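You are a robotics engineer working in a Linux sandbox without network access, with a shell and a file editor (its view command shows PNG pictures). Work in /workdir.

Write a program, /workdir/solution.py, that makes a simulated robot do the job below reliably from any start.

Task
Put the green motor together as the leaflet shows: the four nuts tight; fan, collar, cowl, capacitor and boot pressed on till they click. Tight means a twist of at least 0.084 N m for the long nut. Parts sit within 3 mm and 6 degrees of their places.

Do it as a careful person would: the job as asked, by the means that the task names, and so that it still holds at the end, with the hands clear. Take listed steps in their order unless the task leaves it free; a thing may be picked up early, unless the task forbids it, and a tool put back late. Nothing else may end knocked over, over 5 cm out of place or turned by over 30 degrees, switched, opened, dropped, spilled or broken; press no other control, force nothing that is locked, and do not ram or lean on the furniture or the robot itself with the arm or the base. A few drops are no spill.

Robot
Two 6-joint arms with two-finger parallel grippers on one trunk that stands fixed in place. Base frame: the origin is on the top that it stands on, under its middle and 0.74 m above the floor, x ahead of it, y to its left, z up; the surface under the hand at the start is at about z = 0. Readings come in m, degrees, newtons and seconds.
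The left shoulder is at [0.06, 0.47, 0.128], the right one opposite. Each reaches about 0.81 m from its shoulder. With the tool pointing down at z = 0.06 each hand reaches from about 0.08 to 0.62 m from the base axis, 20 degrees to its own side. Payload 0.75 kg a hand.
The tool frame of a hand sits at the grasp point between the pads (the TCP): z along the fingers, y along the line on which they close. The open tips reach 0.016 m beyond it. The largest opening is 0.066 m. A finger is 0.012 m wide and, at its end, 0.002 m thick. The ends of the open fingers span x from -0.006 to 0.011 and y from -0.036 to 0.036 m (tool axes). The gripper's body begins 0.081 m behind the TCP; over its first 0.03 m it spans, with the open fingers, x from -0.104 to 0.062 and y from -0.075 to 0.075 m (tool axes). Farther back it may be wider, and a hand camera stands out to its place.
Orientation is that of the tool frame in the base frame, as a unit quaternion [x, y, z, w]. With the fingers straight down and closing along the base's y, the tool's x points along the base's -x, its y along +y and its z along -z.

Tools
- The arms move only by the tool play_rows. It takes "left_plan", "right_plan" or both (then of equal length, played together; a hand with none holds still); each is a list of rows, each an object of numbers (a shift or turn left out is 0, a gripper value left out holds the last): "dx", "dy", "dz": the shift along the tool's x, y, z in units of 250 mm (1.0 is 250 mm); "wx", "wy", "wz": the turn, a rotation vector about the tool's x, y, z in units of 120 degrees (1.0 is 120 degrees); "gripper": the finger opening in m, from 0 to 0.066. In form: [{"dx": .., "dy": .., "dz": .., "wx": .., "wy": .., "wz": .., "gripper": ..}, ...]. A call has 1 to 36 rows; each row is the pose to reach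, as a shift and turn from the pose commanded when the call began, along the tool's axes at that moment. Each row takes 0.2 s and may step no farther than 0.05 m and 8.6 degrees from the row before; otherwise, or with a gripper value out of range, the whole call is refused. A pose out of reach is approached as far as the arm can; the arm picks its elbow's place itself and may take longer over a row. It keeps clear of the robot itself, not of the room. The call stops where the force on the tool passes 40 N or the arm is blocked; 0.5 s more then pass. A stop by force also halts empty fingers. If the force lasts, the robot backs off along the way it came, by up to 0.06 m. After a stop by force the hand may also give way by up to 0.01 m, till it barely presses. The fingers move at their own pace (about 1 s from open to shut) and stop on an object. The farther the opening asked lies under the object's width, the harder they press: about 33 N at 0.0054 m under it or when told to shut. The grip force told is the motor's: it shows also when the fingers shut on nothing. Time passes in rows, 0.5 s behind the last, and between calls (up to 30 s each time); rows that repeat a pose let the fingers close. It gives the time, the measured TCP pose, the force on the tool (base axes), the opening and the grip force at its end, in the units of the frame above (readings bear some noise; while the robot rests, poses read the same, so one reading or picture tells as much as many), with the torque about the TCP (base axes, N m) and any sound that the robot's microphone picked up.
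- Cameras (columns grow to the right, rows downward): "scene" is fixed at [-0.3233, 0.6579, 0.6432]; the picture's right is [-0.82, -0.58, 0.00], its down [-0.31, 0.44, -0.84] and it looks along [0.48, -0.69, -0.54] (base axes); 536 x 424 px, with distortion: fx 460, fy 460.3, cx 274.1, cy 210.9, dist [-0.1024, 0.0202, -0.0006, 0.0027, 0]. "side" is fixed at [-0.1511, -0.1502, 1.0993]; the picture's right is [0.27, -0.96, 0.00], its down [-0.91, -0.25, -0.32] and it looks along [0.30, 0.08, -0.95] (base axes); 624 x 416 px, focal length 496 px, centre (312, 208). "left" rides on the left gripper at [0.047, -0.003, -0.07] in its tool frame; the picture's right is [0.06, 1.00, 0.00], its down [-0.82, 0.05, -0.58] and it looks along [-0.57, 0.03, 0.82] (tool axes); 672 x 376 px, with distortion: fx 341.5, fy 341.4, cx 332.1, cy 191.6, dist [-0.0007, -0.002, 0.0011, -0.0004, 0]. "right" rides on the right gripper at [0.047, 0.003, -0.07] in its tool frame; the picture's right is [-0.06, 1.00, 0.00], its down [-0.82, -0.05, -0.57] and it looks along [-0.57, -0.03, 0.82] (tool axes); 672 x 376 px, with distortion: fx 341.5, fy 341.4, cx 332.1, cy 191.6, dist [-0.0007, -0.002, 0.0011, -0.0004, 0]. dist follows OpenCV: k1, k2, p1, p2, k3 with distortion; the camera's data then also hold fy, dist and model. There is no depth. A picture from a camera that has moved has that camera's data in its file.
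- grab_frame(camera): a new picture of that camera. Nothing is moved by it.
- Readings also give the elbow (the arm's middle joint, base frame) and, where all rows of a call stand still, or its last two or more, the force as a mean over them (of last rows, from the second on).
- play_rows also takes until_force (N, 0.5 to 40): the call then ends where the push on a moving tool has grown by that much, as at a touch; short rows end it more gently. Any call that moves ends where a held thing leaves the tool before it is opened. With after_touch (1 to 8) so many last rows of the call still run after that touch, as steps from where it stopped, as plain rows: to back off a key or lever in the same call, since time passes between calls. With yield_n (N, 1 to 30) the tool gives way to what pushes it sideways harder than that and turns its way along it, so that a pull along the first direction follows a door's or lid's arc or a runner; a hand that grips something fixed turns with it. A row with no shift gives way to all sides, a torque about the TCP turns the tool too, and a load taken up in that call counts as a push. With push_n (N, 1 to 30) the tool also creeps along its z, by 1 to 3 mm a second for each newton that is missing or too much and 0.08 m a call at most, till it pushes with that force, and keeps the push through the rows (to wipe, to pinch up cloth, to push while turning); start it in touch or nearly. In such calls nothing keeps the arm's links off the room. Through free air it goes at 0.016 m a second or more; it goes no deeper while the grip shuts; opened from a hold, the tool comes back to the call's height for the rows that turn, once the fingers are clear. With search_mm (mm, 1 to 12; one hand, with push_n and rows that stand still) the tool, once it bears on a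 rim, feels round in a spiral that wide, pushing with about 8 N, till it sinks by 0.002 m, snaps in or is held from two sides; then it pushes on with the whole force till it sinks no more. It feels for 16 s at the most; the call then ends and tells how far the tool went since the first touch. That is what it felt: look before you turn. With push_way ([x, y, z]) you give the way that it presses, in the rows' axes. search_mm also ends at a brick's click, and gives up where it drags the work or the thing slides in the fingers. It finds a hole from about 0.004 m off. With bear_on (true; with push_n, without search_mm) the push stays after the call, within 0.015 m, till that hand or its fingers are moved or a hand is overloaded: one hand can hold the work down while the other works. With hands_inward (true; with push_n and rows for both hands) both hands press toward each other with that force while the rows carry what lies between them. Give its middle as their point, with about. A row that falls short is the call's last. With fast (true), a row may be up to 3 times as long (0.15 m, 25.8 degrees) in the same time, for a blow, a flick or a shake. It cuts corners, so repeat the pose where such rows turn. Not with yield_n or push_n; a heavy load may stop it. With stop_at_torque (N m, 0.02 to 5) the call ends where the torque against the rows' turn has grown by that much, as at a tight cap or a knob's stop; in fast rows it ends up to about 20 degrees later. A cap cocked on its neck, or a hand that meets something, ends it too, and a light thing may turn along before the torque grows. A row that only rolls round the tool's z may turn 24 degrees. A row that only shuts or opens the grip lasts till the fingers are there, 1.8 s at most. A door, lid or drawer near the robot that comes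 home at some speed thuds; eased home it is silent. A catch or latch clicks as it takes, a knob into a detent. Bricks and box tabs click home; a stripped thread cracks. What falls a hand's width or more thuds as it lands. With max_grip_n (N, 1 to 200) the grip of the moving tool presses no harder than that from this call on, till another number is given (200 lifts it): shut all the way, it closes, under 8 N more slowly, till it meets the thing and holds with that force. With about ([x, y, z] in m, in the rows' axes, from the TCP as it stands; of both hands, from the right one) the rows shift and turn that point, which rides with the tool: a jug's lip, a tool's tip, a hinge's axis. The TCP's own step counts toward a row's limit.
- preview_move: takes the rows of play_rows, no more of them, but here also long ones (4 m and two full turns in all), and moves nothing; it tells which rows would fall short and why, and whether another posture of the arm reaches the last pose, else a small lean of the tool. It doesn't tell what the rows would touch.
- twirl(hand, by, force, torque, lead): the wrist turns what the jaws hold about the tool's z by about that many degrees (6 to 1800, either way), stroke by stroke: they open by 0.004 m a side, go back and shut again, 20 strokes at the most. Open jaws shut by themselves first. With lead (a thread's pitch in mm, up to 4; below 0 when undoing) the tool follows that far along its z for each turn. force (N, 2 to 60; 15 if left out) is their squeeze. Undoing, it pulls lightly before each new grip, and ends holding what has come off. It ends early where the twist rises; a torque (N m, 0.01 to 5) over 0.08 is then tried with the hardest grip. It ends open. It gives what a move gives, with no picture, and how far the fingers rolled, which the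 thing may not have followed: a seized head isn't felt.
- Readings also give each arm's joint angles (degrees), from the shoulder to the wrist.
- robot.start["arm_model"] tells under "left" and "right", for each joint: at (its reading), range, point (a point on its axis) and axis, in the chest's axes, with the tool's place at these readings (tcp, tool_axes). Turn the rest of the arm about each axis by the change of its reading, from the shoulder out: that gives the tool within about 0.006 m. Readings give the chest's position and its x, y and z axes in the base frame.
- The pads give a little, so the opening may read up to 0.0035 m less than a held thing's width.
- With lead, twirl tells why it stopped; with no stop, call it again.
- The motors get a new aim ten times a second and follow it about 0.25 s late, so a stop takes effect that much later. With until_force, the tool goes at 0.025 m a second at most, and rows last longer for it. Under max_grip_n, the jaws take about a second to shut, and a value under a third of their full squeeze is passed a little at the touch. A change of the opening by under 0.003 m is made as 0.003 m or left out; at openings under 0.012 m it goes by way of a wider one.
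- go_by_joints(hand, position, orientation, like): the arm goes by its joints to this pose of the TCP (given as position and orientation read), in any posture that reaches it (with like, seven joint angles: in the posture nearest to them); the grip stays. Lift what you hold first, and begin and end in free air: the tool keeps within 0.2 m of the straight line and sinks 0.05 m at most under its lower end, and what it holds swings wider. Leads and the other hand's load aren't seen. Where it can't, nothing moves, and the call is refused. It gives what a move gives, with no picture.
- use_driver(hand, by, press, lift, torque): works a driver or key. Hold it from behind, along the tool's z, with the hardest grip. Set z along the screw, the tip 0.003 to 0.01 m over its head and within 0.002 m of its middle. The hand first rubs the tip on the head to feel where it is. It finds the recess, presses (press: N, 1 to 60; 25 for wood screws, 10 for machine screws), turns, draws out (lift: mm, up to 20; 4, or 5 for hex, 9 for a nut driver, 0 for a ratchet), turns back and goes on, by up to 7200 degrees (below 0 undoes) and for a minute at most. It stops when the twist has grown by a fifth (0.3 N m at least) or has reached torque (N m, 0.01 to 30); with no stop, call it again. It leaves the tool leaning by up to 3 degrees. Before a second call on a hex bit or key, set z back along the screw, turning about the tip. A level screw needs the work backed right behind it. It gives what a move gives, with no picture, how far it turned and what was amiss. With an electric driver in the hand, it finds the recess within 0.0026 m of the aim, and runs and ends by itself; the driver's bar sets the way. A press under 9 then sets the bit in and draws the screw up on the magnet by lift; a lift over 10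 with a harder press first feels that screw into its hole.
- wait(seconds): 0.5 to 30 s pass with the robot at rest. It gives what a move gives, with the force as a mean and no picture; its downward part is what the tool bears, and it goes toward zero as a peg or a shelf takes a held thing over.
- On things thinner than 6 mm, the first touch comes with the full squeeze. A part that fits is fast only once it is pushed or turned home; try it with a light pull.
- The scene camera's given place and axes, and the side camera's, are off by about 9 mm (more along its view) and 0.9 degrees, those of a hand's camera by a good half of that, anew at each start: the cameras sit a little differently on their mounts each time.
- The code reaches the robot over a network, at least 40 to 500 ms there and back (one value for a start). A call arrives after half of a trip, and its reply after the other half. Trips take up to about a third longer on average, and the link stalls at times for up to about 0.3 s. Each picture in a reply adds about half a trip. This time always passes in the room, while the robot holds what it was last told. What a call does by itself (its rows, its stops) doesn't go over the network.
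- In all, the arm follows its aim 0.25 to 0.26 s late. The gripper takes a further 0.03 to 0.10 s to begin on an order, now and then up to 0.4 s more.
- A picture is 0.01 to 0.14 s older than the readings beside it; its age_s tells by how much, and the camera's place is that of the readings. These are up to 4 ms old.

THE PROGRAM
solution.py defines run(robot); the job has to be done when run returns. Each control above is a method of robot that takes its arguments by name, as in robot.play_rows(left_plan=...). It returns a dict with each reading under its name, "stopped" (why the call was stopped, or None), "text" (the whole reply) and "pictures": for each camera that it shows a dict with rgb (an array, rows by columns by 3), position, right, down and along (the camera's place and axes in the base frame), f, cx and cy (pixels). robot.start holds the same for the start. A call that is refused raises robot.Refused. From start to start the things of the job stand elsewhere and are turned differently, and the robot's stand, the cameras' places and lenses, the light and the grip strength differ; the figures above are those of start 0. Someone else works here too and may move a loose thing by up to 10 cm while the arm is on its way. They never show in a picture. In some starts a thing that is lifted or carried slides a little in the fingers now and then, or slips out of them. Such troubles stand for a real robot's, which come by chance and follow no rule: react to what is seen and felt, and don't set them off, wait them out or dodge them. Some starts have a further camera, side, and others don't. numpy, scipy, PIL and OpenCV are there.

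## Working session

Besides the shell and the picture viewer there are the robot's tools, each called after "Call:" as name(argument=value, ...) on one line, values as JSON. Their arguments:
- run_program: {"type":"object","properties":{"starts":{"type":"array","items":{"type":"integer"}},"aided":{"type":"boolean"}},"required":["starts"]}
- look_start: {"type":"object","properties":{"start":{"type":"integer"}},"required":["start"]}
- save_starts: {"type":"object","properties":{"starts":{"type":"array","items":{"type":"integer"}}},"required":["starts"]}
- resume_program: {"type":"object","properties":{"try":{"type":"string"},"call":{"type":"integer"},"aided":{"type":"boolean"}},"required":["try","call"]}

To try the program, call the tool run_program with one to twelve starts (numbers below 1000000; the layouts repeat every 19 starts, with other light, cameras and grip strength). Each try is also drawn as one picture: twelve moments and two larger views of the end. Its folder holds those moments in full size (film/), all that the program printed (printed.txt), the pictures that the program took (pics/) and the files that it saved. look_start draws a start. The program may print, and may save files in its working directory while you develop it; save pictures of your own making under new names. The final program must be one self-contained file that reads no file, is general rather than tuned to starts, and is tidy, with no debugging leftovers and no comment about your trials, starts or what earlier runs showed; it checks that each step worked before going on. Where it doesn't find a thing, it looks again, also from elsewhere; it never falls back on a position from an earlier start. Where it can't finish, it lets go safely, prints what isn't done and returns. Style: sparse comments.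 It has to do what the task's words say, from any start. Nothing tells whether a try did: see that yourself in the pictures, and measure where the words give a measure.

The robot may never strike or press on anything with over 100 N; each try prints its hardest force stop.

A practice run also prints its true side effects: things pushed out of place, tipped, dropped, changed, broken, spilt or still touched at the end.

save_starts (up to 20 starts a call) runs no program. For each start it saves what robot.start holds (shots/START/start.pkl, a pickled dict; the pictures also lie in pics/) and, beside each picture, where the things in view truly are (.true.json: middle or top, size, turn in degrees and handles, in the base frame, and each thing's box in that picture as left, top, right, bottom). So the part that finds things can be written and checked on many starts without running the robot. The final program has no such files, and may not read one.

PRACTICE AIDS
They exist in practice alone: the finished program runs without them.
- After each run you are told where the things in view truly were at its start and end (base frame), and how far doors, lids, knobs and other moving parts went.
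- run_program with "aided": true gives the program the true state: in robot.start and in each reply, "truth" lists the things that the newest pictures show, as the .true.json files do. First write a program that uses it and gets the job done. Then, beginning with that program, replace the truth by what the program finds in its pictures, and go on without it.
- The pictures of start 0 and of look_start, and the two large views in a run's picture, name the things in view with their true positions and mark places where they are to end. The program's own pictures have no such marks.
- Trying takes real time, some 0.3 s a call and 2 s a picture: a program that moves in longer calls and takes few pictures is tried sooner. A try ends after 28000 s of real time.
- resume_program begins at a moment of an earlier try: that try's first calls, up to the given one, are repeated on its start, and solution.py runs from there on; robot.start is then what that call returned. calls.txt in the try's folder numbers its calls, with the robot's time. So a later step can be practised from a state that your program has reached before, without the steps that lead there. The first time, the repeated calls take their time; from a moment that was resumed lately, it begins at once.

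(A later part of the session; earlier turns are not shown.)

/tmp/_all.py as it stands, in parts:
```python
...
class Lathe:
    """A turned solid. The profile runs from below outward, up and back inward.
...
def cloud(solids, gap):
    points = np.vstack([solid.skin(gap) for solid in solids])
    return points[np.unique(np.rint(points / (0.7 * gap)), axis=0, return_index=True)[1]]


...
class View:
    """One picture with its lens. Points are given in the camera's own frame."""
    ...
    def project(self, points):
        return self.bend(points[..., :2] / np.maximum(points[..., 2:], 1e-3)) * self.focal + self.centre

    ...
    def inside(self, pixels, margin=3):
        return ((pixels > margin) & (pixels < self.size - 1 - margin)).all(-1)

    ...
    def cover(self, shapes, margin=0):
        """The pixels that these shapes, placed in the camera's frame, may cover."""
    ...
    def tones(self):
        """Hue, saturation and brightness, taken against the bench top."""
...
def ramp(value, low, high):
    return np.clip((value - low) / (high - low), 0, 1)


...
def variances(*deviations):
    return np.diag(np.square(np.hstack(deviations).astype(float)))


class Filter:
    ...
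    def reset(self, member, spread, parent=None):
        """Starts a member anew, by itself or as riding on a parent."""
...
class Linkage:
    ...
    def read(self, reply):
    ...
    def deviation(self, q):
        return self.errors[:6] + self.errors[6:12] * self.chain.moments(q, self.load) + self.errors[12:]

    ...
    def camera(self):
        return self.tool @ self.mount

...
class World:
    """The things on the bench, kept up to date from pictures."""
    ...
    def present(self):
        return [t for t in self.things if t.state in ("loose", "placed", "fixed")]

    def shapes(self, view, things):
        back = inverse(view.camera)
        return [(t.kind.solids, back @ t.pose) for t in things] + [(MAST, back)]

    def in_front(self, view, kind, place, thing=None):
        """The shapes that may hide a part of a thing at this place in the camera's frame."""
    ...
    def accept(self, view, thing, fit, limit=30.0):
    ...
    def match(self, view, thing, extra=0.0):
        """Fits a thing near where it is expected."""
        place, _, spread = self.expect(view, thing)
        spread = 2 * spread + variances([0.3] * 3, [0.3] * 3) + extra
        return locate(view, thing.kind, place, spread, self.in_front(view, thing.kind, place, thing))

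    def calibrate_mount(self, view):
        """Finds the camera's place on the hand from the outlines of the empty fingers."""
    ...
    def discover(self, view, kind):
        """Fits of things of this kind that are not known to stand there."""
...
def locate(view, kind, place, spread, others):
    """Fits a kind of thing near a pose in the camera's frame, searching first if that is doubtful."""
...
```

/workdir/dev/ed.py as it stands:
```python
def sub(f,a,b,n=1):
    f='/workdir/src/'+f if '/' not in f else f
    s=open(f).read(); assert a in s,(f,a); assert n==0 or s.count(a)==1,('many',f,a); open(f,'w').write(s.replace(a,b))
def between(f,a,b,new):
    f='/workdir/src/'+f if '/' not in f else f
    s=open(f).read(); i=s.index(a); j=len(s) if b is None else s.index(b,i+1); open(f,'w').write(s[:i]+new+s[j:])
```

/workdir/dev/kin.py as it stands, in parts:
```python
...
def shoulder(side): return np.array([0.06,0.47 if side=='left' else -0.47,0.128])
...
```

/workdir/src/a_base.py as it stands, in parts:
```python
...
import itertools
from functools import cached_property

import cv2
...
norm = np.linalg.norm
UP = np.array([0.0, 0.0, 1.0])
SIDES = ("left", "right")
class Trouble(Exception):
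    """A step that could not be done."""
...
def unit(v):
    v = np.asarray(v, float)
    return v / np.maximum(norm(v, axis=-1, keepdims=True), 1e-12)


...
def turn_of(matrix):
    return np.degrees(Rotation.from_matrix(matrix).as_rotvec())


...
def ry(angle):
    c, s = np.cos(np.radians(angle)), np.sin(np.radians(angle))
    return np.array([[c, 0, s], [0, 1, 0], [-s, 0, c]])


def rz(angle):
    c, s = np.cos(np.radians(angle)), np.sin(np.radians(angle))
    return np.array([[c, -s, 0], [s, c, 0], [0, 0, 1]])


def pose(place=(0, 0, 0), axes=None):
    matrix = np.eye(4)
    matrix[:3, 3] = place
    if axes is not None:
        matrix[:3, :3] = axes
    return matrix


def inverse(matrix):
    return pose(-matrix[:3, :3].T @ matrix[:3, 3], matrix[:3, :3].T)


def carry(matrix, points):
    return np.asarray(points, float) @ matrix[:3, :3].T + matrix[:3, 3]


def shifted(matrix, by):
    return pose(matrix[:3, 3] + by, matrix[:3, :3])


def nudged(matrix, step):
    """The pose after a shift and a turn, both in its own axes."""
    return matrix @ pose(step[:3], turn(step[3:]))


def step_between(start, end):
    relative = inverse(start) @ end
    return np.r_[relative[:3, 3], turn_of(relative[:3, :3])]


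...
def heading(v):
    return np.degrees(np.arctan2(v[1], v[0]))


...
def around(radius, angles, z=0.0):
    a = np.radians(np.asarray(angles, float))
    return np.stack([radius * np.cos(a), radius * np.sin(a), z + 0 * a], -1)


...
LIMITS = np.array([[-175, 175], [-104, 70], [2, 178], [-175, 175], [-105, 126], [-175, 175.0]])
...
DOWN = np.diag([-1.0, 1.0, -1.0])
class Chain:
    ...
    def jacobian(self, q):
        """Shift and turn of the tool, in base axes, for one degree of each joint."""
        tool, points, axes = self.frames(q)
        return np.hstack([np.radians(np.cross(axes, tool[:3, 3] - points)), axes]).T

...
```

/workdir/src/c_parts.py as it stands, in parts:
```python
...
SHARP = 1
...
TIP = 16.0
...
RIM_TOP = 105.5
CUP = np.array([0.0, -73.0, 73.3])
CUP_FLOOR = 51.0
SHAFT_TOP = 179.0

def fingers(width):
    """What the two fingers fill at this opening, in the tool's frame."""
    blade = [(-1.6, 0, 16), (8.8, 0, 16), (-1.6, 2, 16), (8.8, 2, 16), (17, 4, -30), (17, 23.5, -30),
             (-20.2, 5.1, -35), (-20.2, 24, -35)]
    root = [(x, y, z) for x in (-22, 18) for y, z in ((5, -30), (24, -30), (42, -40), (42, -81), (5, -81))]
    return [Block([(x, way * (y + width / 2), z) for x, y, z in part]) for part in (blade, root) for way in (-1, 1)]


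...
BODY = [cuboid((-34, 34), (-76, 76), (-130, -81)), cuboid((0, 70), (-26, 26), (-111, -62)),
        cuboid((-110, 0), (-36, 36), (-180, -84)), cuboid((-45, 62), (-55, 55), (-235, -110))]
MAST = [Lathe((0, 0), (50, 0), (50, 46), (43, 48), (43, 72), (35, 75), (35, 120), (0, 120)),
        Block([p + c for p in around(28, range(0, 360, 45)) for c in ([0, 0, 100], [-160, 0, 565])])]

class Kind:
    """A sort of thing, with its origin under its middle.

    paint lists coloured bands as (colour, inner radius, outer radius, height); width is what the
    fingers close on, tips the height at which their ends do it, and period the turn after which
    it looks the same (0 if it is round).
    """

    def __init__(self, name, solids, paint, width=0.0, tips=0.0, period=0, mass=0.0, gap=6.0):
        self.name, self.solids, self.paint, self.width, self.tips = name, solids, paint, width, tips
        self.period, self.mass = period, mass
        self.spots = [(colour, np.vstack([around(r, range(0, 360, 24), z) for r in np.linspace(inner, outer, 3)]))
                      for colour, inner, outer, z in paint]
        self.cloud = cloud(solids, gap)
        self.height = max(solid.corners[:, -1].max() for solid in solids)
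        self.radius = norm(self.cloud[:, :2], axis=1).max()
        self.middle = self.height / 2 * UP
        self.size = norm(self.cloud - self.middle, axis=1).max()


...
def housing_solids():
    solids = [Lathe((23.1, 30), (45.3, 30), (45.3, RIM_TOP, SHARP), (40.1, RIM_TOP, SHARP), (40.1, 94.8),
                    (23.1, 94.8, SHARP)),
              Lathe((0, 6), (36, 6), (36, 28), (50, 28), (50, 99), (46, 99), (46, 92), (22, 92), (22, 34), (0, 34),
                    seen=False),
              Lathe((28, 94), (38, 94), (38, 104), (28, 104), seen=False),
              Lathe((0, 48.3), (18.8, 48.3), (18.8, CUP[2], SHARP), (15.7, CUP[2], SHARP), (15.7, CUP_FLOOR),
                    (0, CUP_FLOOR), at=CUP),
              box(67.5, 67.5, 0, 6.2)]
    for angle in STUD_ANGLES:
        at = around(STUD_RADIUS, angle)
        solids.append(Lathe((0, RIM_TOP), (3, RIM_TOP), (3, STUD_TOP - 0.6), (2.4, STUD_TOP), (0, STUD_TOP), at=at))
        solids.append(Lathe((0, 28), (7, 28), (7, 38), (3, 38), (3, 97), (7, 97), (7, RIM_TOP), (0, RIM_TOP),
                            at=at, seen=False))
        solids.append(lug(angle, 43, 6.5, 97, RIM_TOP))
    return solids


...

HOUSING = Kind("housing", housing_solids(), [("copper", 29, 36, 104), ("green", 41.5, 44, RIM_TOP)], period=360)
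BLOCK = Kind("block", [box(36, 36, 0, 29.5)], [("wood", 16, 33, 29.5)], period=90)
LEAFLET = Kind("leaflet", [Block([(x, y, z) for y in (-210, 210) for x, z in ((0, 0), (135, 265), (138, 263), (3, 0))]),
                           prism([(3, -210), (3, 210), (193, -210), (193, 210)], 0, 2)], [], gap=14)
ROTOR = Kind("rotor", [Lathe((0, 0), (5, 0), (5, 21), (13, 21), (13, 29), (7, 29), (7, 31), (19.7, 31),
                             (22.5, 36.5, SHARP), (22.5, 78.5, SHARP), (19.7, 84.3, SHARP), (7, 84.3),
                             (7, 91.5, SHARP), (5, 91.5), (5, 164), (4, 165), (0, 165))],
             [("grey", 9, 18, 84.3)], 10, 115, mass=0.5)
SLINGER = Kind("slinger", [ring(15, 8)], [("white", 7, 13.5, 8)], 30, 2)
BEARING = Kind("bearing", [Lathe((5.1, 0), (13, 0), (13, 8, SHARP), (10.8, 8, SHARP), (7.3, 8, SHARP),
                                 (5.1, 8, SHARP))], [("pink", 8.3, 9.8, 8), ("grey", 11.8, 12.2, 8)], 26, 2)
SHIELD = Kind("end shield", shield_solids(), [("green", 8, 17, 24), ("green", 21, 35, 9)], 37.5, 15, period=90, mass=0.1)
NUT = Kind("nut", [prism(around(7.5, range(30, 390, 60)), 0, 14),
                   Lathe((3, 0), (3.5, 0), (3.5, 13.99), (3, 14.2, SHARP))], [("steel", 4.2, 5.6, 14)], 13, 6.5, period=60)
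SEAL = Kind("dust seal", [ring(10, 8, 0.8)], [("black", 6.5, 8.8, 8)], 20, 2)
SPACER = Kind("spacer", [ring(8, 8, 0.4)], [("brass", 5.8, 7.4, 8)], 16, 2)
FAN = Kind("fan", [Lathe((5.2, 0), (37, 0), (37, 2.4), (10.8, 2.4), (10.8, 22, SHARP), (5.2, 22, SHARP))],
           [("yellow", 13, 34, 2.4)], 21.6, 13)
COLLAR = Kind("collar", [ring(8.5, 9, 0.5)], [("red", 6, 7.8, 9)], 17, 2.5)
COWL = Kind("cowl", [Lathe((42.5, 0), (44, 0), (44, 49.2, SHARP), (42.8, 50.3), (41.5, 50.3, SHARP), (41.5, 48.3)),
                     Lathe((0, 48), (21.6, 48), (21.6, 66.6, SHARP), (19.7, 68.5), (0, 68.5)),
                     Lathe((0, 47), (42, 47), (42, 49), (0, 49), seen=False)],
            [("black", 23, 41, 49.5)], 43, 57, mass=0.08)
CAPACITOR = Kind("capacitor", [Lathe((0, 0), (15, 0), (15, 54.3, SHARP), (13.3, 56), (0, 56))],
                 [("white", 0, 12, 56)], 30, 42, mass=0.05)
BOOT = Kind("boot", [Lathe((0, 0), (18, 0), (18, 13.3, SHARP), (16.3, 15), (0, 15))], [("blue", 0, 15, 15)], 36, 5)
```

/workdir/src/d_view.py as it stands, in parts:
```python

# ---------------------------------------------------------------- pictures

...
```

```bash
cd /workdir; python3 - <<'EOF'
exec(open('dev/ed.py').read())
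sub('a_base.py','import cached_property\n','import cached_property, lru_cache\n')
sub('c_parts.py','def fingers(width):','@lru_cache\ndef fingers(width):')
sub('c_parts.py','''              Lathe((0, 48.3), (18.8, 48.3), (18.8, CUP[2], SHARP), (15.7, CUP[2], SHARP), (15.7, CUP_FLOOR),
                    (0, CUP_FLOOR), at=CUP),
''','')
sub('c_parts.py','''CUP = np.array([0.0, -73.0, 73.3])
''','''CUP_RADIUS = 73.0
CUP_TOP = 73.3
''')
sub('c_parts.py','''RIM_TOP)], period=360)
''','''RIM_TOP)], period=90)
CUP = Kind("cup", [Lathe((0, 48.3), (18.8, 48.3), (18.8, CUP_TOP, SHARP), (15.7, CUP_TOP, SHARP), (15.7, CUP_FLOOR),
                         (0, CUP_FLOOR))], [])
''')
sub('c_parts.py','''        self.height = max(solid.corners[:, -1].max() for solid in solids)
''','''        self.height = self.cloud[:, 2].max()
''')
sub('c_parts.py',"self.middle = self.height / 2 * UP","self.middle = (self.cloud[:, 2].min() + self.height) / 2 * UP")
sub('c_parts.py','''

class Kind:''','''PEDESTAL = [Lathe((0, 0), (105, 0), (105, 8), (70, 10), (70, 85), (58, 88), (58, 165), (0, 165))]


class Kind:''')
EOF
cat > src/f_arm.py <<'EOF'


# ---------------------------------------------------------------- moving

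PLAY = np.array([0.3, 0.3, 0.4, 0.2, 0.22, 0.29])
PLAY_UNDER_LOAD = np.array([0, 0.04, 0, 0, 0, 0])
SAG = np.array([0, 0.15, 0.12, 0.4, 0.4, 0])
SAG_AT_REST = np.array([0, -0.3, 0, 0, 0, 0])
OPEN = 66.0
LEAST_ELBOW = 27.0


class Arm(Linkage):
    """Drives an arm to true poses, allowing for the sag and the friction of its joints."""

    def __init__(self, robot, side, estimate):
        super().__init__(side, robot.start, estimate)
        self.robot = robot
        self.command = None
        self.way = np.ones(6)
        self.bias = {-1: np.zeros(6), 1: np.zeros(6)}
        self.held = self.grip = None
        self.reply = robot.start

    def take(self, reply):
        self.reply = reply
        self.read(reply)
        return reply

    def lag(self, q, way):
        moments = self.chain.moments(q, self.load)
        return (SAG_AT_REST + SAG * moments - way * (PLAY + PLAY_UNDER_LOAD * np.abs(moments))
                + np.where(way > 0, self.bias[1], self.bias[-1]))

    def reach(self, tool):
        """The joints for a pose, or None if they would be out of range."""
        q = self.chain.joints(tool)
        return q if (np.abs(q - LIMITS.mean(1)) < np.ptp(LIMITS, axis=1) / 2 - 6).all() and q[2] > LEAST_ELBOW else None

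    def sync(self):
        """Gives the arm a known command near where it stands."""
        q = self.q - self.lag(self.q, np.zeros(6))
        q[2] = max(q[2], 16)
        tool = self.chain.tool(q)
        try:
            self.take(self.robot.go_by_joints(hand=self.side, position=(tool[:3, 3] / 1000).tolist(),
                                              orientation=Rotation.from_matrix(tool[:3, :3]).as_quat().tolist()))
            self.command = q
        except self.robot.Refused:
            self.command = self.q - self.lag(self.q, np.zeros(6))

    def rows(self, commands, grip=None):
        start, rows = self.chain.tool(self.command), []
        for q in commands:
            step = step_between(start, self.chain.tool(q)) / np.repeat([250, 120], 3)
            rows.append(dict(zip(("dx", "dy", "dz", "wx", "wy", "wz"), map(float, step))))
            if grip is not None:
                rows[-1]["gripper"] = float(np.clip(grip, 0, OPEN)) / 1000
        return rows

    def send(self, commands, grip=None, **options):
        """Plays joint commands; tells whether the arm went through all of them."""
        for first in range(0, len(commands), 36):
            batch = commands[first:first + 36]
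            reply = self.take(self.robot.play_rows(**{self.side + "_plan": self.rows(batch, grip)}, **options))
            self.command = batch[-1].copy()
            if reply["stopped"] or any("out of reach" in key for key in reply):
                note("stopped", self.side, reply["stopped"], [reply[k] for k in reply if "out of reach" in k])  # dev
                self.command = self.q.copy()
                return False
        return True

    def follow(self, path, grip=None, free=True, **options):
        """Goes through true joint angles. In free air it learns how far the joints trail."""
        here, command, commands = self.q.copy(), self.command.copy(), []
        moved = np.zeros(6, bool)
        for joints in path:
            goal = joints - self.deviation(joints - self.errors[:6])
            going = np.abs(goal - here) > 0.06
            self.way = np.where(going, np.sign(goal - here), self.way)
            command = np.where(going, goal - self.lag(goal, self.way), command)
            command[2] = max(command[2], 14)
            here, moved = np.where(going, goal, here), moved | going
            commands.append(command)
        done = self.send(commands, grip, **options)
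        if done and free:
            error = np.clip(self.q - here, -0.6, 0.6) * moved
            for way in (-1, 1):
                self.bias[way] += error * np.where(self.way == way, 0.7, 0.25)
        return done

    def line(self, goal, step=8.0, start=None):
        """Joints along a straight line to a pose."""
        start = self.tool if start is None else start
        move = step_between(start, goal)
        count = int(max(norm(move[:3]) / step, norm(move[3:]) / 5)) + 1
        return [self.chain.joints(nudged(start, move * k / count)) for k in range(1, count + 1)]

    def glide(self, goal, step=8.0, **options):
        return self.follow(self.line(goal, step), **options)

    def settle(self, goal, point, within=0.5, height=1.0, tries=5):
        """Corrects till a point that rides with the tool lies where it would at the goal."""
        wanted = carry(goal, point)
        for attempt in range(tries + 1):
            tool, joints = self.tool, self.joints
            miss = wanted - carry(tool, point)
            twist = turn_of(goal[:3, :3] @ tool[:3, :3].T)
            note("settle", attempt, miss, twist)  # dev
            if norm(miss[:2]) < within and abs(miss[2]) < height and norm(twist) < 1.0:
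                return True
            if attempt < tries:
                slopes = self.chain.jacobian(joints)
                slopes[:3] += np.radians(np.cross(slopes[3:].T, tool[:3, :3] @ point)).T
                scale = 1 / np.array([0.15, 0.15, 0.4 * height, 0.4, 0.4, 0.3])
                best = None
                for use in ((5,), (3, 5), (4, 5), (3, 4, 5), (0, 3, 4, 5), (1, 2, 3, 4, 5), range(6)):
                    change = np.zeros(6)
                    change[list(use)] = np.linalg.lstsq(scale[:, None] * slopes[:, use], scale * np.r_[miss, twist],
                                                        rcond=1e-3)[0]
                    jitter = 0.07 * scale[:, None] * slopes[:, use]
                    cost = (jitter ** 2).sum() + ((scale * (slopes @ change - np.r_[miss, twist])) ** 2).sum()
                    best = min(best or (np.inf,), (cost, tuple(change)))
                self.follow([joints + best[1]])
        return False

    def open_to(self, width):
        self.send([self.command], grip=width)

    def picture(self):
        view = View(self.robot.grab_frame(camera=self.side)["pictures"][self.side])
        view.arm = self
        self.aim(view)
        return view

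    def aim(self, view):
        view.camera = self.camera
        view.screens = [(fingers(round(self.width)), inverse(self.mount))]
        if self.held:
            view.screens.append((self.held.kind.solids, inverse(self.mount) @ self.grip))

    def paced(self, path, speed=28.0):
        """Picks rows along a fine path so that the arm starts and stops gently."""
        tools = [self.chain.tool(q) for q in path]
        steps = [step_between(a, b) for a, b in zip(tools, tools[1:])]
        gone = np.r_[0, np.cumsum([max(norm(s[:3]) / speed, norm(s[3:]) / 6.5, 1e-6) for s in steps])]
        count = int(gone[-1]) + 3
        rate = np.minimum(np.minimum(np.arange(1, count + 1), np.arange(count, 0, -1)) / 3, 1)
        marks = np.cumsum(rate) / rate.sum() * gone[-1]
        return list(np.array([np.interp(marks, gone, column) for column in np.array(path).T]).T)


class Room:
    """What the hands must keep clear of, as points with a margin each."""
    FIXED = np.vstack([cloud(MAST, 10)] + [cloud(PEDESTAL, 14) + (60, y, 0) for y in (-470, 470)])

    def __init__(self, world, skip=()):
        things = [t for t in world.present() if t not in skip]
        groups = [(self.FIXED, 4.0)] + [(carry(t.pose, t.kind.cloud), 15.0 if t.kind is LEAFLET else 0.0) for t in things]
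        self.points = np.vstack([points for points, _ in groups])
        self.margins = np.concatenate([np.full(len(points), margin) for points, margin in groups])

    def clearance(self, tool, width, load=None, most=30.0):
        """The least gap round the hand; load is the kind and the in-hand pose of what it carries."""
        local = carry(inverse(tool), self.points)
        near = (np.abs(local - (-20, 0, -50)) < (135, 125, 220)).all(1)
        local, margins, gap = local[near], self.margins[near], most
        for block in fingers(round(width)) + BODY:
            close = ((local > block.corners.min(0) - most - 15) & (local < block.corners.max(0) + most + 15)).all(1)
            if close.any():
                gap = min(gap, (block.distance(local[close]) - margins[close]).min())
        gap = min(gap, 3 * carry(tool, np.vstack([block.corners for block in BODY]))[:, 2].min())
        if load and len(local):
            kind, grip = load
            own = carry(inverse(grip), local)
            outside = np.maximum(norm(own[:, :2], axis=1) - kind.radius, np.abs(own[:, 2] - kind.height / 2) - kind.height / 2)
            gap = min(gap, (outside - margins).min())
        return gap

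    def route(self, arm, goal, width):
        """Stretches of joint angles that lead to a pose without touching anything, or None."""
        load = arm.held and (arm.held.kind, arm.grip)
        ends = [arm.tool, goal]
        slack = [self.clearance(tool, width, load) for tool in ends]

        def safe(q):
            tool = arm.chain.tool(q)
            need = min([18.0] + [gap - 1.5 + 0.15 * norm((tool - end)[:3, 3]) for gap, end in zip(slack, ends)])
            lowest = carry(tool @ arm.grip, arm.held.kind.cloud)[:, 2].min() if load else carry(tool, (0, 0, TIP))[2]
            floor = min([20.0] + [carry(end, (0, 0, TIP))[2] - 12 for end in ends] * (not load) + [-1.0] * bool(load))
            return lowest > floor and q[2] > 13 and self.clearance(tool, width, load) > need

        def raised(tool, level, inward):
            way = unit((arm.chain.shoulder - tool[:3, 3]) * [1, 1, 0])
            tool = shifted(tool, max(level - tool[2, 3], 0) * UP + inward * way)
            while arm.chain.joints(tool)[2] < LEAST_ELBOW - 2:
                tool = shifted(tool, 5 * way)
            return tool

        lowest = min(end[2, 3] for end in ends)
        options = [(level, a, b) for level in lowest + np.array([0, 30, 60, 90, 120, 150, 190, 230, 270]) if level < 380
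                   for a in (0, 70) for b in (0, 70, 140)]
        for level, a, b in sorted(options, key=lambda o: o[0] + 0.6 * (o[1] + o[2])):
            first, second = raised(ends[0], level, a), raised(goal, level, b)
            qa, qb = arm.chain.joints(first), arm.chain.joints(second)
            across = list(np.linspace(qa, qb, int(np.abs(qb - qa).max() / 1.5) + 2))
            stretches = [[arm.joints] + arm.line(first, 10), across, [qb] + arm.line(goal, 10, second)]
            path = [q for stretch in stretches for q in stretch]
            if all(safe(path[i]) for i in np.argsort(np.arange(len(path)) * 0.618 % 1)):
                return [stretch for stretch in stretches if np.abs(stretch[-1] - stretch[0]).max() > 0.3]
        return None
EOF
cat > src/g_scene.py <<'EOF'


# ---------------------------------------------------------------- looking about

PARTS = {SHIELD: 1, COWL: 1, FAN: 1, BOOT: 1, CAPACITOR: 1, SLINGER: 1, BEARING: 1, SEAL: 1, COLLAR: 1, SPACER: 1, NUT: 4}


def pointing(yaw, tilt):
    """Tool axes with the camera's view along yaw and the fingers tilted that way."""
    return rz(yaw) @ ry(-tilt) @ DOWN


class Bench:
    """Both arms and what they know of the bench."""

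    def __init__(self, robot):
        self.robot = robot
        self.world = World()
        self.arms = [Arm(robot, side, self.world.filter) for side in SIDES]
        self.left, self.right = self.arms
        self.housing = self.cup = None

    def outward(self, arm, point):
        return heading(point[:2] - arm.chain.shoulder[:2])

    def station(self, arm, bearing, radius, level, tilt=0.0, roll=0.0):
        """A pose by its bearing from the shoulder, counted from straight ahead toward the other arm."""
        yaw = bearing * arm.chain.sign
        return pose(arm.chain.shoulder * [1, 1, 0] + around(radius, yaw, level), pointing(yaw + roll, tilt))

    def park(self, arm):
        home = self.station(arm, 35, 230, 280)
        if norm((arm.tool - home)[:3, 3]) > 30:
            self.travel(arm, home)

    def travel(self, arm, goal, grip=None, skip=()):
        """Takes a hand to a pose round whatever is in the way."""
        other = self.arms[arm is self.left]
        if norm((other.tool - goal)[:3, 3]) < 380 and not other.held:
            self.park(other)
        stretches = Room(self.world, skip).route(arm, goal, max(arm.width, grip or 0))
        if stretches is None:
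            raise Trouble("no free way for the %s hand" % arm.side)
        rows = [row for stretch in stretches for row in arm.paced(stretch, 20 if arm.load > 0.3 else 28)]
        if not arm.follow(rows or [arm.chain.joints(goal)], grip):
            arm.sync()
            raise Trouble("the %s hand was stopped on its way" % arm.side)

    def look(self, arm, discover=True):
        """Takes a picture and brings everything in it up to date."""
        world, view = self.world, arm.picture()
        view.clutter = world.shapes(view, world.present())
        view.fits = {}
        distance = lambda thing: norm(thing.middle - view.camera[:3, 3])
        for thing in sorted(world.present(), key=lambda t: distance(t) / t.kind.size):
            kind, middle = thing.kind, carry(inverse(view.camera), thing.middle)
            size = kind.size * view.focal[0] / distance(thing)
            if kind is LEAFLET or middle[2] < 20 or size < 9 or not view.inside(view.project(middle), -size):
                continue
            fit = world.match(view, thing)
            good = fit.count > 20 and fit.share > 0.25 and fit.score > 0.55
            if good and (thing.state != "loose" or fit.paint > 0.25) and world.accept(view, thing, fit):
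                view.fits[thing], thing.missed = fit, False
            elif thing.state == "loose" and fit.share > 0.8 and size > 13:
                thing.missed = True
            note_fit(view, thing, fit)  # dev
        if discover and self.housing:
            self.find_more(view)
        note_view(self, view)  # dev
        return view

    def find_more(self, view):
        world = self.world
        if not world.of(BLOCK):
            for fit in world.discover(view, BLOCK)[:1]:
                block = world.add(BLOCK, upright(view.camera @ fit.place), "fixed")
                world.accept(view, block, fit)
                world.add(ROTOR, shifted(block.pose, 8 * UP), spread=variances(2, 2, 0.3, 1, 1, 0.1))
        for kind, count in PARTS.items():
            if sum(not t.missed for t in world.of(kind)) < count:
                for fit in world.discover(view, kind):
                    self.enter(view, kind, fit)

    def enter(self, view, kind, fit):
        """Books a fit as a part that was missed or not yet known."""
        world, place = self.world, upright(view.camera @ fit.place)
        gap = lambda thing: norm((thing.pose - place)[:2, 3])
        if any(gap(t) < 0.8 * (kind.radius + t.kind.radius) for t in world.present() if not t.missed and t.kind in PARTS):
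            return
        known = world.of(kind)
        thing = min((t for t in known if t.missed), key=gap, default=None)
        if len(known) < PARTS[kind] and not (thing and gap(thing) < 20):
            thing = world.add(kind, place)
        elif thing:
            thing.pose, thing.state, thing.missed = place, "loose", False
            world.filter.reset(thing, STANDING)
        else:
            return
        note("found", kind.name, place[:2, 3], round(fit.score, 2), round(fit.paint, 2))  # dev
        if world.accept(view, thing, fit):
            view.fits[thing] = fit

    def calibrate(self, arm):
        """Learns the errors of an arm from its fingers and from views of the housing."""
        world, views, mounted = self.world, [], 0
        for bearing, radius, level in ((77, 300, 270), (60, 300, 290), (92, 300, 290), (75, 220, 330), (75, 370, 290)):
            self.travel(arm, self.station(arm, bearing, radius, level, 5), OPEN)
            view = arm.picture()
            if not mounted:
                arm.mount = inverse(arm.chain.tool(arm.q)) @ view.told
                mounted += world.calibrate_mount(view)
                arm.aim(view)
            fit = next((f for f in world.discover(view, HOUSING) if f.score > 0.66), None) if not self.housing else None
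            if fit:
                self.housing = world.add(HOUSING, upright(view.camera @ fit.place), "fixed",
                                         variances(30, 30, 0.1, 0.05, 0.05, 10))
            elif self.housing:
                fit = max((world.match(view, self.housing, variances([spread] * 3, [spread / 10] * 3))
                           for spread in (0, 3, 8)), key=lambda f: f.score)
            note("first look", arm.side, mounted, fit and fit.score)  # dev
            if mounted and fit and fit.score > 0.66 and world.accept(view, self.housing, fit):
                break
        else:
            raise Trouble("the housing was not found")
        centre = self.housing.pose[:3, 3]
        yaw = self.outward(arm, centre)
        for back, level, roll, tilt in ((75, 225, 0, 0), (45, 215, 45, 10), (45, 215, -45, 10), (125, 220, 0, 20)):
            self.travel(arm, pose(centre - around(back, yaw + roll) + level * UP, pointing(yaw + roll, tilt)))
            views.append(self.look(arm, discover=False))
        return views

    def find_cup(self, views):
        spots = [self.housing.pose @ pose(around(CUP_RADIUS, angle)) for angle in range(0, 360, 90)]
        merits = np.zeros(4)
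        for view in views:
            for i, spot in enumerate(spots):
                place = inverse(view.camera) @ spot
                fit = locate(view, CUP, place, variances(0.7, 0.7, 0.7, 0.3, 0.3, 0.3), self.world.in_front(view, CUP, place))
                merits[i] += fit.count * (fit.score - 0.5)
        note("cup", merits)  # dev
        if merits.max() < 10:
            raise Trouble("the capacitor's cup was not found")
        self.cup = self.world.add(CUP, spots[merits.argmax()], "fixed")
        self.world.filter.reset(self.cup, variances(0.4, 0.4, 0.3, 0.05, 0.05, 0.05), self.housing)

    def find_leaflet(self, views):
        """Places the leaflet where its border has paper inside and something darker outside."""
        share = np.linspace(-1, 1, 9)
        border = np.array([(210 * s, 0) for s in share[1:-1]] * 2 + [(210 * w, 130 + 110 * s) for w in (-1, 1) for s in share])
        inward = np.array([(0, 1)] * 14 + [(1, 0)] * 9 + [(-1, 0)] * 9)
        board = np.array([UP * 0 + (0, 1, 0), unit((135, 0, 265))])

        def merit(poses, depth):
            total = np.zeros(len(poses))
            for view in views:
                light, free = view.tones[2] * (view.tones[1] < 0.3), np.float32(~view.cover(view.screens, 4))
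                values = []
                for way in (1, -1):
                    own = (border + way * depth * inward) @ board
                    flat = (own[:, 0] + 1j * own[:, 1]) * np.exp(1j * np.radians(poses[:, 2:])) + poses[:, :1] + 1j * poses[:, 1:2]
                    seen = carry(inverse(view.camera), np.dstack([flat.real, flat.imag, own[:, 2] + 0 * flat.real]))
                    pixels = np.where(seen[..., 2:] > 30, view.project(seen), -9).astype(np.float32)
                    values.append([cv2.remap(np.float32(layer), pixels, None, cv2.INTER_NEAREST)
                                   for layer in (ramp(light, 1.1, 1.3), free)])
                (inner, a), (outer, b) = values
                total += ((inner - outer) * a * b).sum(1)
            return total

        poses = np.mgrid[220:520:10.0, -220:221:12.0, -24:25:4.0].reshape(3, -1).T
        best = poses[merit(poses, 11).argmax()]
        poses = best + np.mgrid[-16:17:2.0, -18:19:3.0, -5:5.1:1.0].reshape(3, -1).T
        merits = merit(poses, 4)
        x, y, yaw = poses[merits.argmax()]
        note("leaflet", x, y, yaw, merits.max())  # dev
        if merits.max() > 10:
            self.world.add(LEAFLET, pose((x, y, 0), rz(yaw)), "fixed")

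    def survey(self):
        for arm in self.arms:
            arm.sync()
        for arm in self.arms:
            home = arm.chain.joints(self.station(arm, 35, 230, 280))
            arm.follow(arm.paced(np.linspace(arm.joints, home, 30)), OPEN)
        views = []
        for arm in (self.right, self.left):
            near = self.calibrate(arm)
            if not self.cup:
                self.find_cup(near)
            for bearing, radius, tilt in ((100, 330, -8), (105, 200, -12), (65, 290, -8), (45, 200, -10), (80, 130, -15)):
                self.travel(arm, self.station(arm, bearing, radius, 240, tilt))
                near.append(self.look(arm, discover=False))
                near[-1].q = arm.q.copy()
            views += near
            self.park(arm)
        self.find_leaflet(views)
        for view in views[::-1]:
            view.clutter = self.world.shapes(view, self.world.present())
            self.find_in_old(view)


def upright(place, level=0.0):
    return pose((*place[:2, 3], level), rz(heading(place[:, 0])))
EOF
```

```text
(no output)
```

```bash
cd /workdir; ls; wc -l src/* dev/*.py; cat src/a_base.py src/b_shapes.py
```

```text
dev
pics
runs
shots
solution.py
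src
start0
v
   174 src/a_base.py
   160 src/b_shapes.py
   128 src/c_parts.py
   254 src/d_view.py
   256 src/e_world.py
   211 src/f_arm.py
   202 src/g_scene.py
    53 dev/ba.py
    44 dev/ba2.py
    24 dev/cam.py
    11 dev/crop.py
    16 dev/e1.py
    36 dev/e2.py
    40 dev/e3.py
    32 dev/e4.py
     6 dev/ed.py
    58 dev/fing.py
     5 dev/fing2.py
    28 dev/kfit.py
    42 dev/kin.py
    87 dev/lib.py
    45 dev/lib0.py
    40 dev/load.py
    13 dev/mont.py
    18 dev/ortho.py
    37 dev/s1.py
    17 dev/s2.py
    10 dev/s3.py
    15 dev/s4.py
    13 dev/s5.py
    46 dev/shape.py
    14 dev/t.py
    23 dev/tab.py
    16 dev/tri.py
  2174 total
"""Puts the green motor together with two arms and their hand cameras.

Lengths are in mm and angles in degrees; poses are 4 x 4 matrices in the base frame.
"""
import itertools
from functools import cached_property, lru_cache

import cv2
import numpy as np
from scipy.spatial import ConvexHull
from scipy.spatial.transform import Rotation

cv2.setNumThreads(1)
norm = np.linalg.norm
UP = np.array([0.0, 0.0, 1.0])
SIDES = ("left", "right")


class Trouble(Exception):
    """A step that could not be done."""


# ---------------------------------------------------------------- geometry

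def unit(v):
    v = np.asarray(v, float)
    return v / np.maximum(norm(v, axis=-1, keepdims=True), 1e-12)


def turn(vector):
    return cv2.Rodrigues(np.radians(np.asarray(vector, float)))[0]


def turn_of(matrix):
    return np.degrees(Rotation.from_matrix(matrix).as_rotvec())


def rx(angle):
    c, s = np.cos(np.radians(angle)), np.sin(np.radians(angle))
    return np.array([[1, 0, 0], [0, c, -s], [0, s, c]])


def ry(angle):
    c, s = np.cos(np.radians(angle)), np.sin(np.radians(angle))
    return np.array([[c, 0, s], [0, 1, 0], [-s, 0, c]])


def rz(angle):
    c, s = np.cos(np.radians(angle)), np.sin(np.radians(angle))
    return np.array([[c, -s, 0], [s, c, 0], [0, 0, 1]])


def pose(place=(0, 0, 0), axes=None):
    matrix = np.eye(4)
    matrix[:3, 3] = place
    if axes is not None:
        matrix[:3, :3] = axes
    return matrix


def inverse(matrix):
    return pose(-matrix[:3, :3].T @ matrix[:3, 3], matrix[:3, :3].T)


def carry(matrix, points):
    return np.asarray(points, float) @ matrix[:3, :3].T + matrix[:3, 3]


def shifted(matrix, by):
    return pose(matrix[:3, 3] + by, matrix[:3, :3])


def nudged(matrix, step):
    """The pose after a shift and a turn, both in its own axes."""
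    return matrix @ pose(step[:3], turn(step[3:]))


def step_between(start, end):
    relative = inverse(start) @ end
    return np.r_[relative[:3, 3], turn_of(relative[:3, :3])]


def cross_matrix(v):
    return np.array([[0, -v[2], v[1]], [v[2], 0, -v[0]], [-v[1], v[0], 0]])


def transfer(matrix):
    """Maps a small step in a frame's axes to the same motion in its parent's axes."""
    axes = matrix[:3, :3]
    out = np.zeros((6, 6))
    out[:3, :3] = out[3:, 3:] = axes
    out[:3, 3:] = np.radians(cross_matrix(matrix[:3, 3]) @ axes)
    return out


def heading(v):
    return np.degrees(np.arctan2(v[1], v[0]))


def wrap(angle, period=360.0):
    return (angle + period / 2) % period - period / 2


def lean_of(matrix):
    return np.degrees(np.arccos(np.clip(matrix[2, 2], -1, 1)))


def around(radius, angles, z=0.0):
    a = np.radians(np.asarray(angles, float))
    return np.stack([radius * np.cos(a), radius * np.sin(a), z + 0 * a], -1)


# ---------------------------------------------------------------- kinematics

UPPER_ARM = np.array([59.55, 0.0, 300.0])
FOREARM = 300.0
HAND = 199.7
LIMITS = np.array([[-175, 175], [-104, 70], [2, 178], [-175, 175], [-105, 126], [-175, 175.0]])
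TOOL_AXES = np.array([[0.0, 0, 1], [0, 1, 0], [-1, 0, 0]])
DOWN = np.diag([-1.0, 1.0, -1.0])


class Chain:
    """The joints of one arm."""

    def __init__(self, shoulder, mirrored):
        self.shoulder = np.asarray(shoulder, float)
        self.sign = -1.0 if mirrored else 1.0

    def frames(self, q):
        m = self.sign
        waist = rz(m * q[0])
        elbow = self.shoulder + waist @ ry(q[1]) @ UPPER_ARM
        forearm = waist @ ry(q[1] + q[2] - 90)
        wrist = elbow + FOREARM * forearm[:, 0]
        hand = forearm @ rx(m * q[3]) @ ry(q[4])
        tool = pose(wrist + HAND * hand[:, 0], hand @ rx(m * q[5]) @ TOOL_AXES)
        points = np.array([self.shoulder, self.shoulder, elbow, wrist, wrist, wrist])
        axes = np.array([m * UP, waist[:, 1], waist[:, 1], m * forearm[:, 0], hand[:, 1], m * hand[:, 0]])
        return tool, points, axes

    def tool(self, q):
        return self.frames(q)[0]

    def jacobian(self, q):
        """Shift and turn of the tool, in base axes, for one degree of each joint."""
        tool, points, axes = self.frames(q)
        return np.hstack([np.radians(np.cross(axes, tool[:3, 3] - points)), axes]).T

    def moments(self, q, load=0.0):
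        """What gravity asks of each joint, in N m, with that many kg in the hand."""
        tool, points, axes = self.frames(q)
        out = np.zeros(6)
        for mass, place, count in ((0.9, points[2], 2), (1.1, points[3], 3), (0.5 + load, tool[:3, 3], 6)):
            lever = place - points[:count]
            out[:count] += 9.81e-3 * mass * (lever[:, 0] * axes[:count, 1] - lever[:, 1] * axes[:count, 0])
        return out

    def joints(self, tool):
        """Elbow-up joint angles for a pose; beyond its reach the arm is just stretched."""
        wrist = tool[:3, 3] - HAND * tool[:3, 2] - self.shoulder
        upper = norm(UPPER_ARM)
        span = np.clip(norm(wrist), 20.0, upper + FOREARM - 1e-6)
        rise = np.degrees(np.arctan2(wrist[2], norm(wrist[:2])))
        a = np.degrees(np.arccos((upper ** 2 + span ** 2 - FOREARM ** 2) / (2 * upper * span)))
        b = np.degrees(np.arccos((FOREARM ** 2 + span ** 2 - upper ** 2) / (2 * FOREARM * span)))
        waist = heading(wrist)
        lift = 90 - rise - a - heading(UPPER_ARM[[2, 0]])
        rest = (rz(waist) @ ry(b - rise)).T @ tool[:3, :3] @ TOOL_AXES.T
        bend = np.degrees(np.arccos(np.clip(rest[0, 0], -1, 1)))
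        twist = heading([-rest[2, 0], rest[1, 0]])
        roll = heading([rest[0, 2], rest[0, 1]])
        m = self.sign
        return np.array([m * waist, lift, b - rise - lift + 90, m * twist, bend, m * roll])


# ---------------------------------------------------------------- shapes

class Lathe:
    """A turned solid. The profile runs from below outward, up and back inward.

    Corners that carry a third value show as a line even where they are no outline.
    """

    def __init__(self, *profile, at=(0, 0), seen=True):
        self.at = np.array([at[0], at[1], 0.0])
        self.corners = np.array([p[:2] for p in profile], float)
        self.sharp = np.array([len(p) > 2 for p in profile])
        self.runs = np.roll(self.corners, -1, 0) - self.corners
        self.normals = unit(self.runs[:, ::-1] * [1, -1])
        self.hull = np.vstack([around(r, range(0, 360, 15), z) for r, z in self.corners]) + self.at
        self.seen = seen

    def lines(self, eye, gap):
        """Points, tangents and outward directions of what the eye would see as lines."""
        eye = eye - self.at
        found = []
        for i, (r, z) in enumerate(self.corners):
            before, after = self.normals[i - 1], self.normals[i]
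            if r > 0:
                angles = np.linspace(0, 360, int(np.clip(2 * np.pi * r / gap, 14, 90)), endpoint=False)
                out = around(1, angles)
                facing = [n[0] * (out @ eye - r) + n[1] * (eye[2] - z) > 0 for n in (before, after)]
                keep = facing[0] | facing[1] if self.sharp[i] else facing[0] ^ facing[1]
                middle = unit(before + after)
                found.append([(r * out + z * UP)[keep], around(1, angles + 90)[keep],
                              (middle[0] * out + middle[1] * UP)[keep]])
            length = norm(self.runs[i])
            if after[0] > 0.2 and length > 1.2 * gap:
                cosine = (r - after[1] * (eye[2] - z) / after[0]) / max(norm(eye[:2]), 1e-6)
                if abs(cosine) < 1:
                    count = int(min(length / gap, 24))
                    along = self.corners[i] + np.outer((np.arange(count) + 0.5) / count, self.runs[i])
                    for way in (-1, 1):
                        out = around(1, heading(eye) + way * np.degrees(np.arccos(cosine)))
                        basis = np.array([out, UP])
                        found.append([along @ basis, np.tile(unit(self.runs[i]) @ basis, (count, 1)),
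                                      np.tile(after @ basis, (count, 1))])
        points, tangents, outward = (np.vstack(column) for column in zip(*found))
        return points + self.at, tangents, outward

    def hides(self, points, eye):
        p, d = (points - self.at)[:, None], (eye - points)[:, None]
        (r, z), (dr, dz) = self.corners.T, self.runs.T
        dz = np.where(dz == 0, 1e-3, dz)
        u, v = (p[..., 2] - z) / dz, d[..., 2] / dz
        r0, r1 = r + u * dr, v * dr
        a = (d[..., :2] ** 2).sum(-1) - r1 ** 2
        b = (d[..., :2] * p[..., :2]).sum(-1) - r0 * r1
        square = b * b - a * ((p[..., :2] ** 2).sum(-1) - r0 ** 2)
        hit = np.zeros(square.shape, bool)
        for way in (-1, 1):
            t = (way * np.sqrt(np.abs(square)) - b) / np.where(a == 0, 1e-9, a)
            hit |= (square > 0) & (t > 0) & (t < 1) & (np.abs(u + t * v - 0.5) <= 0.5)
        return hit.any(1)

    def skin(self, gap):
        rings = []
        for corner, run in zip(self.corners, self.runs):
            for share in np.linspace(0, 1, int(norm(run) / gap) + 1, endpoint=False):
                r, z = corner + share * run
                rings.append(around(r, np.linspace(0, 360, int(6.3 * r / gap) + 3, endpoint=False), z))
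        return np.vstack(rings) + self.at


class Block:
    """A convex solid, given by its corners."""

    def __init__(self, corners, seen=True):
        hull = ConvexHull(np.asarray(corners, float))
        self.corners = hull.points[hull.vertices]
        self.faces = hull.points[hull.simplices]
        self.planes = np.unique(hull.equations.round(6), axis=0)
        share = np.linspace(0, 1, 12)[:, None, None, None]
        self.hull = (share * self.faces + (1 - share) * np.roll(self.faces, 1, 1)).reshape(-1, 3)
        self.edges = []
        for i, neighbours in enumerate(hull.neighbors):
            for k, j in enumerate(neighbours):
                if j > i and hull.equations[i, :3] @ hull.equations[j, :3] < 0.999:
                    ends = hull.points[np.delete(hull.simplices[i], k)]
                    self.edges.append((ends, hull.equations[[i, j]]))
        self.seen = seen

    def lines(self, eye, gap):
        found = [[np.zeros((0, 3))] * 3]
        for (start, end), planes in self.edges:
            if (planes[:, :3] @ eye + planes[:, 3] > 0).any():
                count = int(min(norm(end - start) / gap, 24))
                share = (np.arange(count) + 1) / (count + 1)
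                found.append([start + np.outer(share, end - start), np.tile(unit(end - start), (count, 1)),
                              np.tile(unit(planes[:, :3].sum(0)), (count, 1))])
        return tuple(np.vstack(column) for column in zip(*found))

    def hides(self, points, eye):
        height = points @ self.planes[:, :3].T + self.planes[:, 3]
        slope = (eye - points) @ self.planes[:, :3].T
        t = -height / np.where(slope == 0, 1e-9, slope)
        return np.where(slope < 0, t, 0).max(1).clip(0) < np.where(slope >= 0, t, 1).min(1).clip(None, 1)

    def skin(self, gap):
        points = []
        for a, b, c in self.faces:
            count = int(max(norm(a - b), norm(b - c), norm(c - a)) / gap) + 1
            u, v = np.triu_indices(count + 1)
            points.append(a + np.outer(v / count, b - a) + np.outer(u / count, c - b))
        return np.vstack(points)

    def distance(self, points):
        return (points @ self.planes[:, :3].T + self.planes[:, 3]).max(-1)


class Wire:
    """Straight lines that hide nothing."""
    seen = True

    def __init__(self, corners, pairs):
        share = np.linspace(0.08, 0.85, 12)
        self.points = np.vstack([corners[a] + np.outer(share, corners[b] - corners[a]) for a, b in pairs])
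        self.tangents = np.repeat([unit(corners[b] - corners[a]) for a, b in pairs], len(share), 0)
        self.outward = unit(self.points - corners.mean(0))

    def lines(self, eye, gap):
        return self.points, self.tangents, self.outward

    def hides(self, points, eye):
        return np.zeros(len(points), bool)


def prism(corners, low, high, seen=True):
    return Block([(x, y, z) for x, y, *_ in corners for z in (low, high)], seen)


def box(half_x, half_y, low, high, seen=True):
    return prism([(a * half_x, b * half_y) for a in (-1, 1) for b in (-1, 1)], low, high, seen)


def outline(solids, eye, gap):
    """The lines of these solids that they do not hide themselves."""
    found = [s.lines(eye, gap) for s in solids if s.seen]
    points, tangents, outward = (np.vstack(column) for column in zip(*found))
    keep = ~hidden(solids, points + 0.15 * outward, eye)
    return points[keep], tangents[keep], outward[keep]


def hidden(solids, points, eye):
    out = np.zeros(len(points), bool)
    for solid in solids:
        out |= solid.hides(points, eye)
    return out


def cloud(solids, gap):
    points = np.vstack([solid.skin(gap) for solid in solids])
    return points[np.unique(np.rint(points / (0.7 * gap)), axis=0, return_index=True)[1]]
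```

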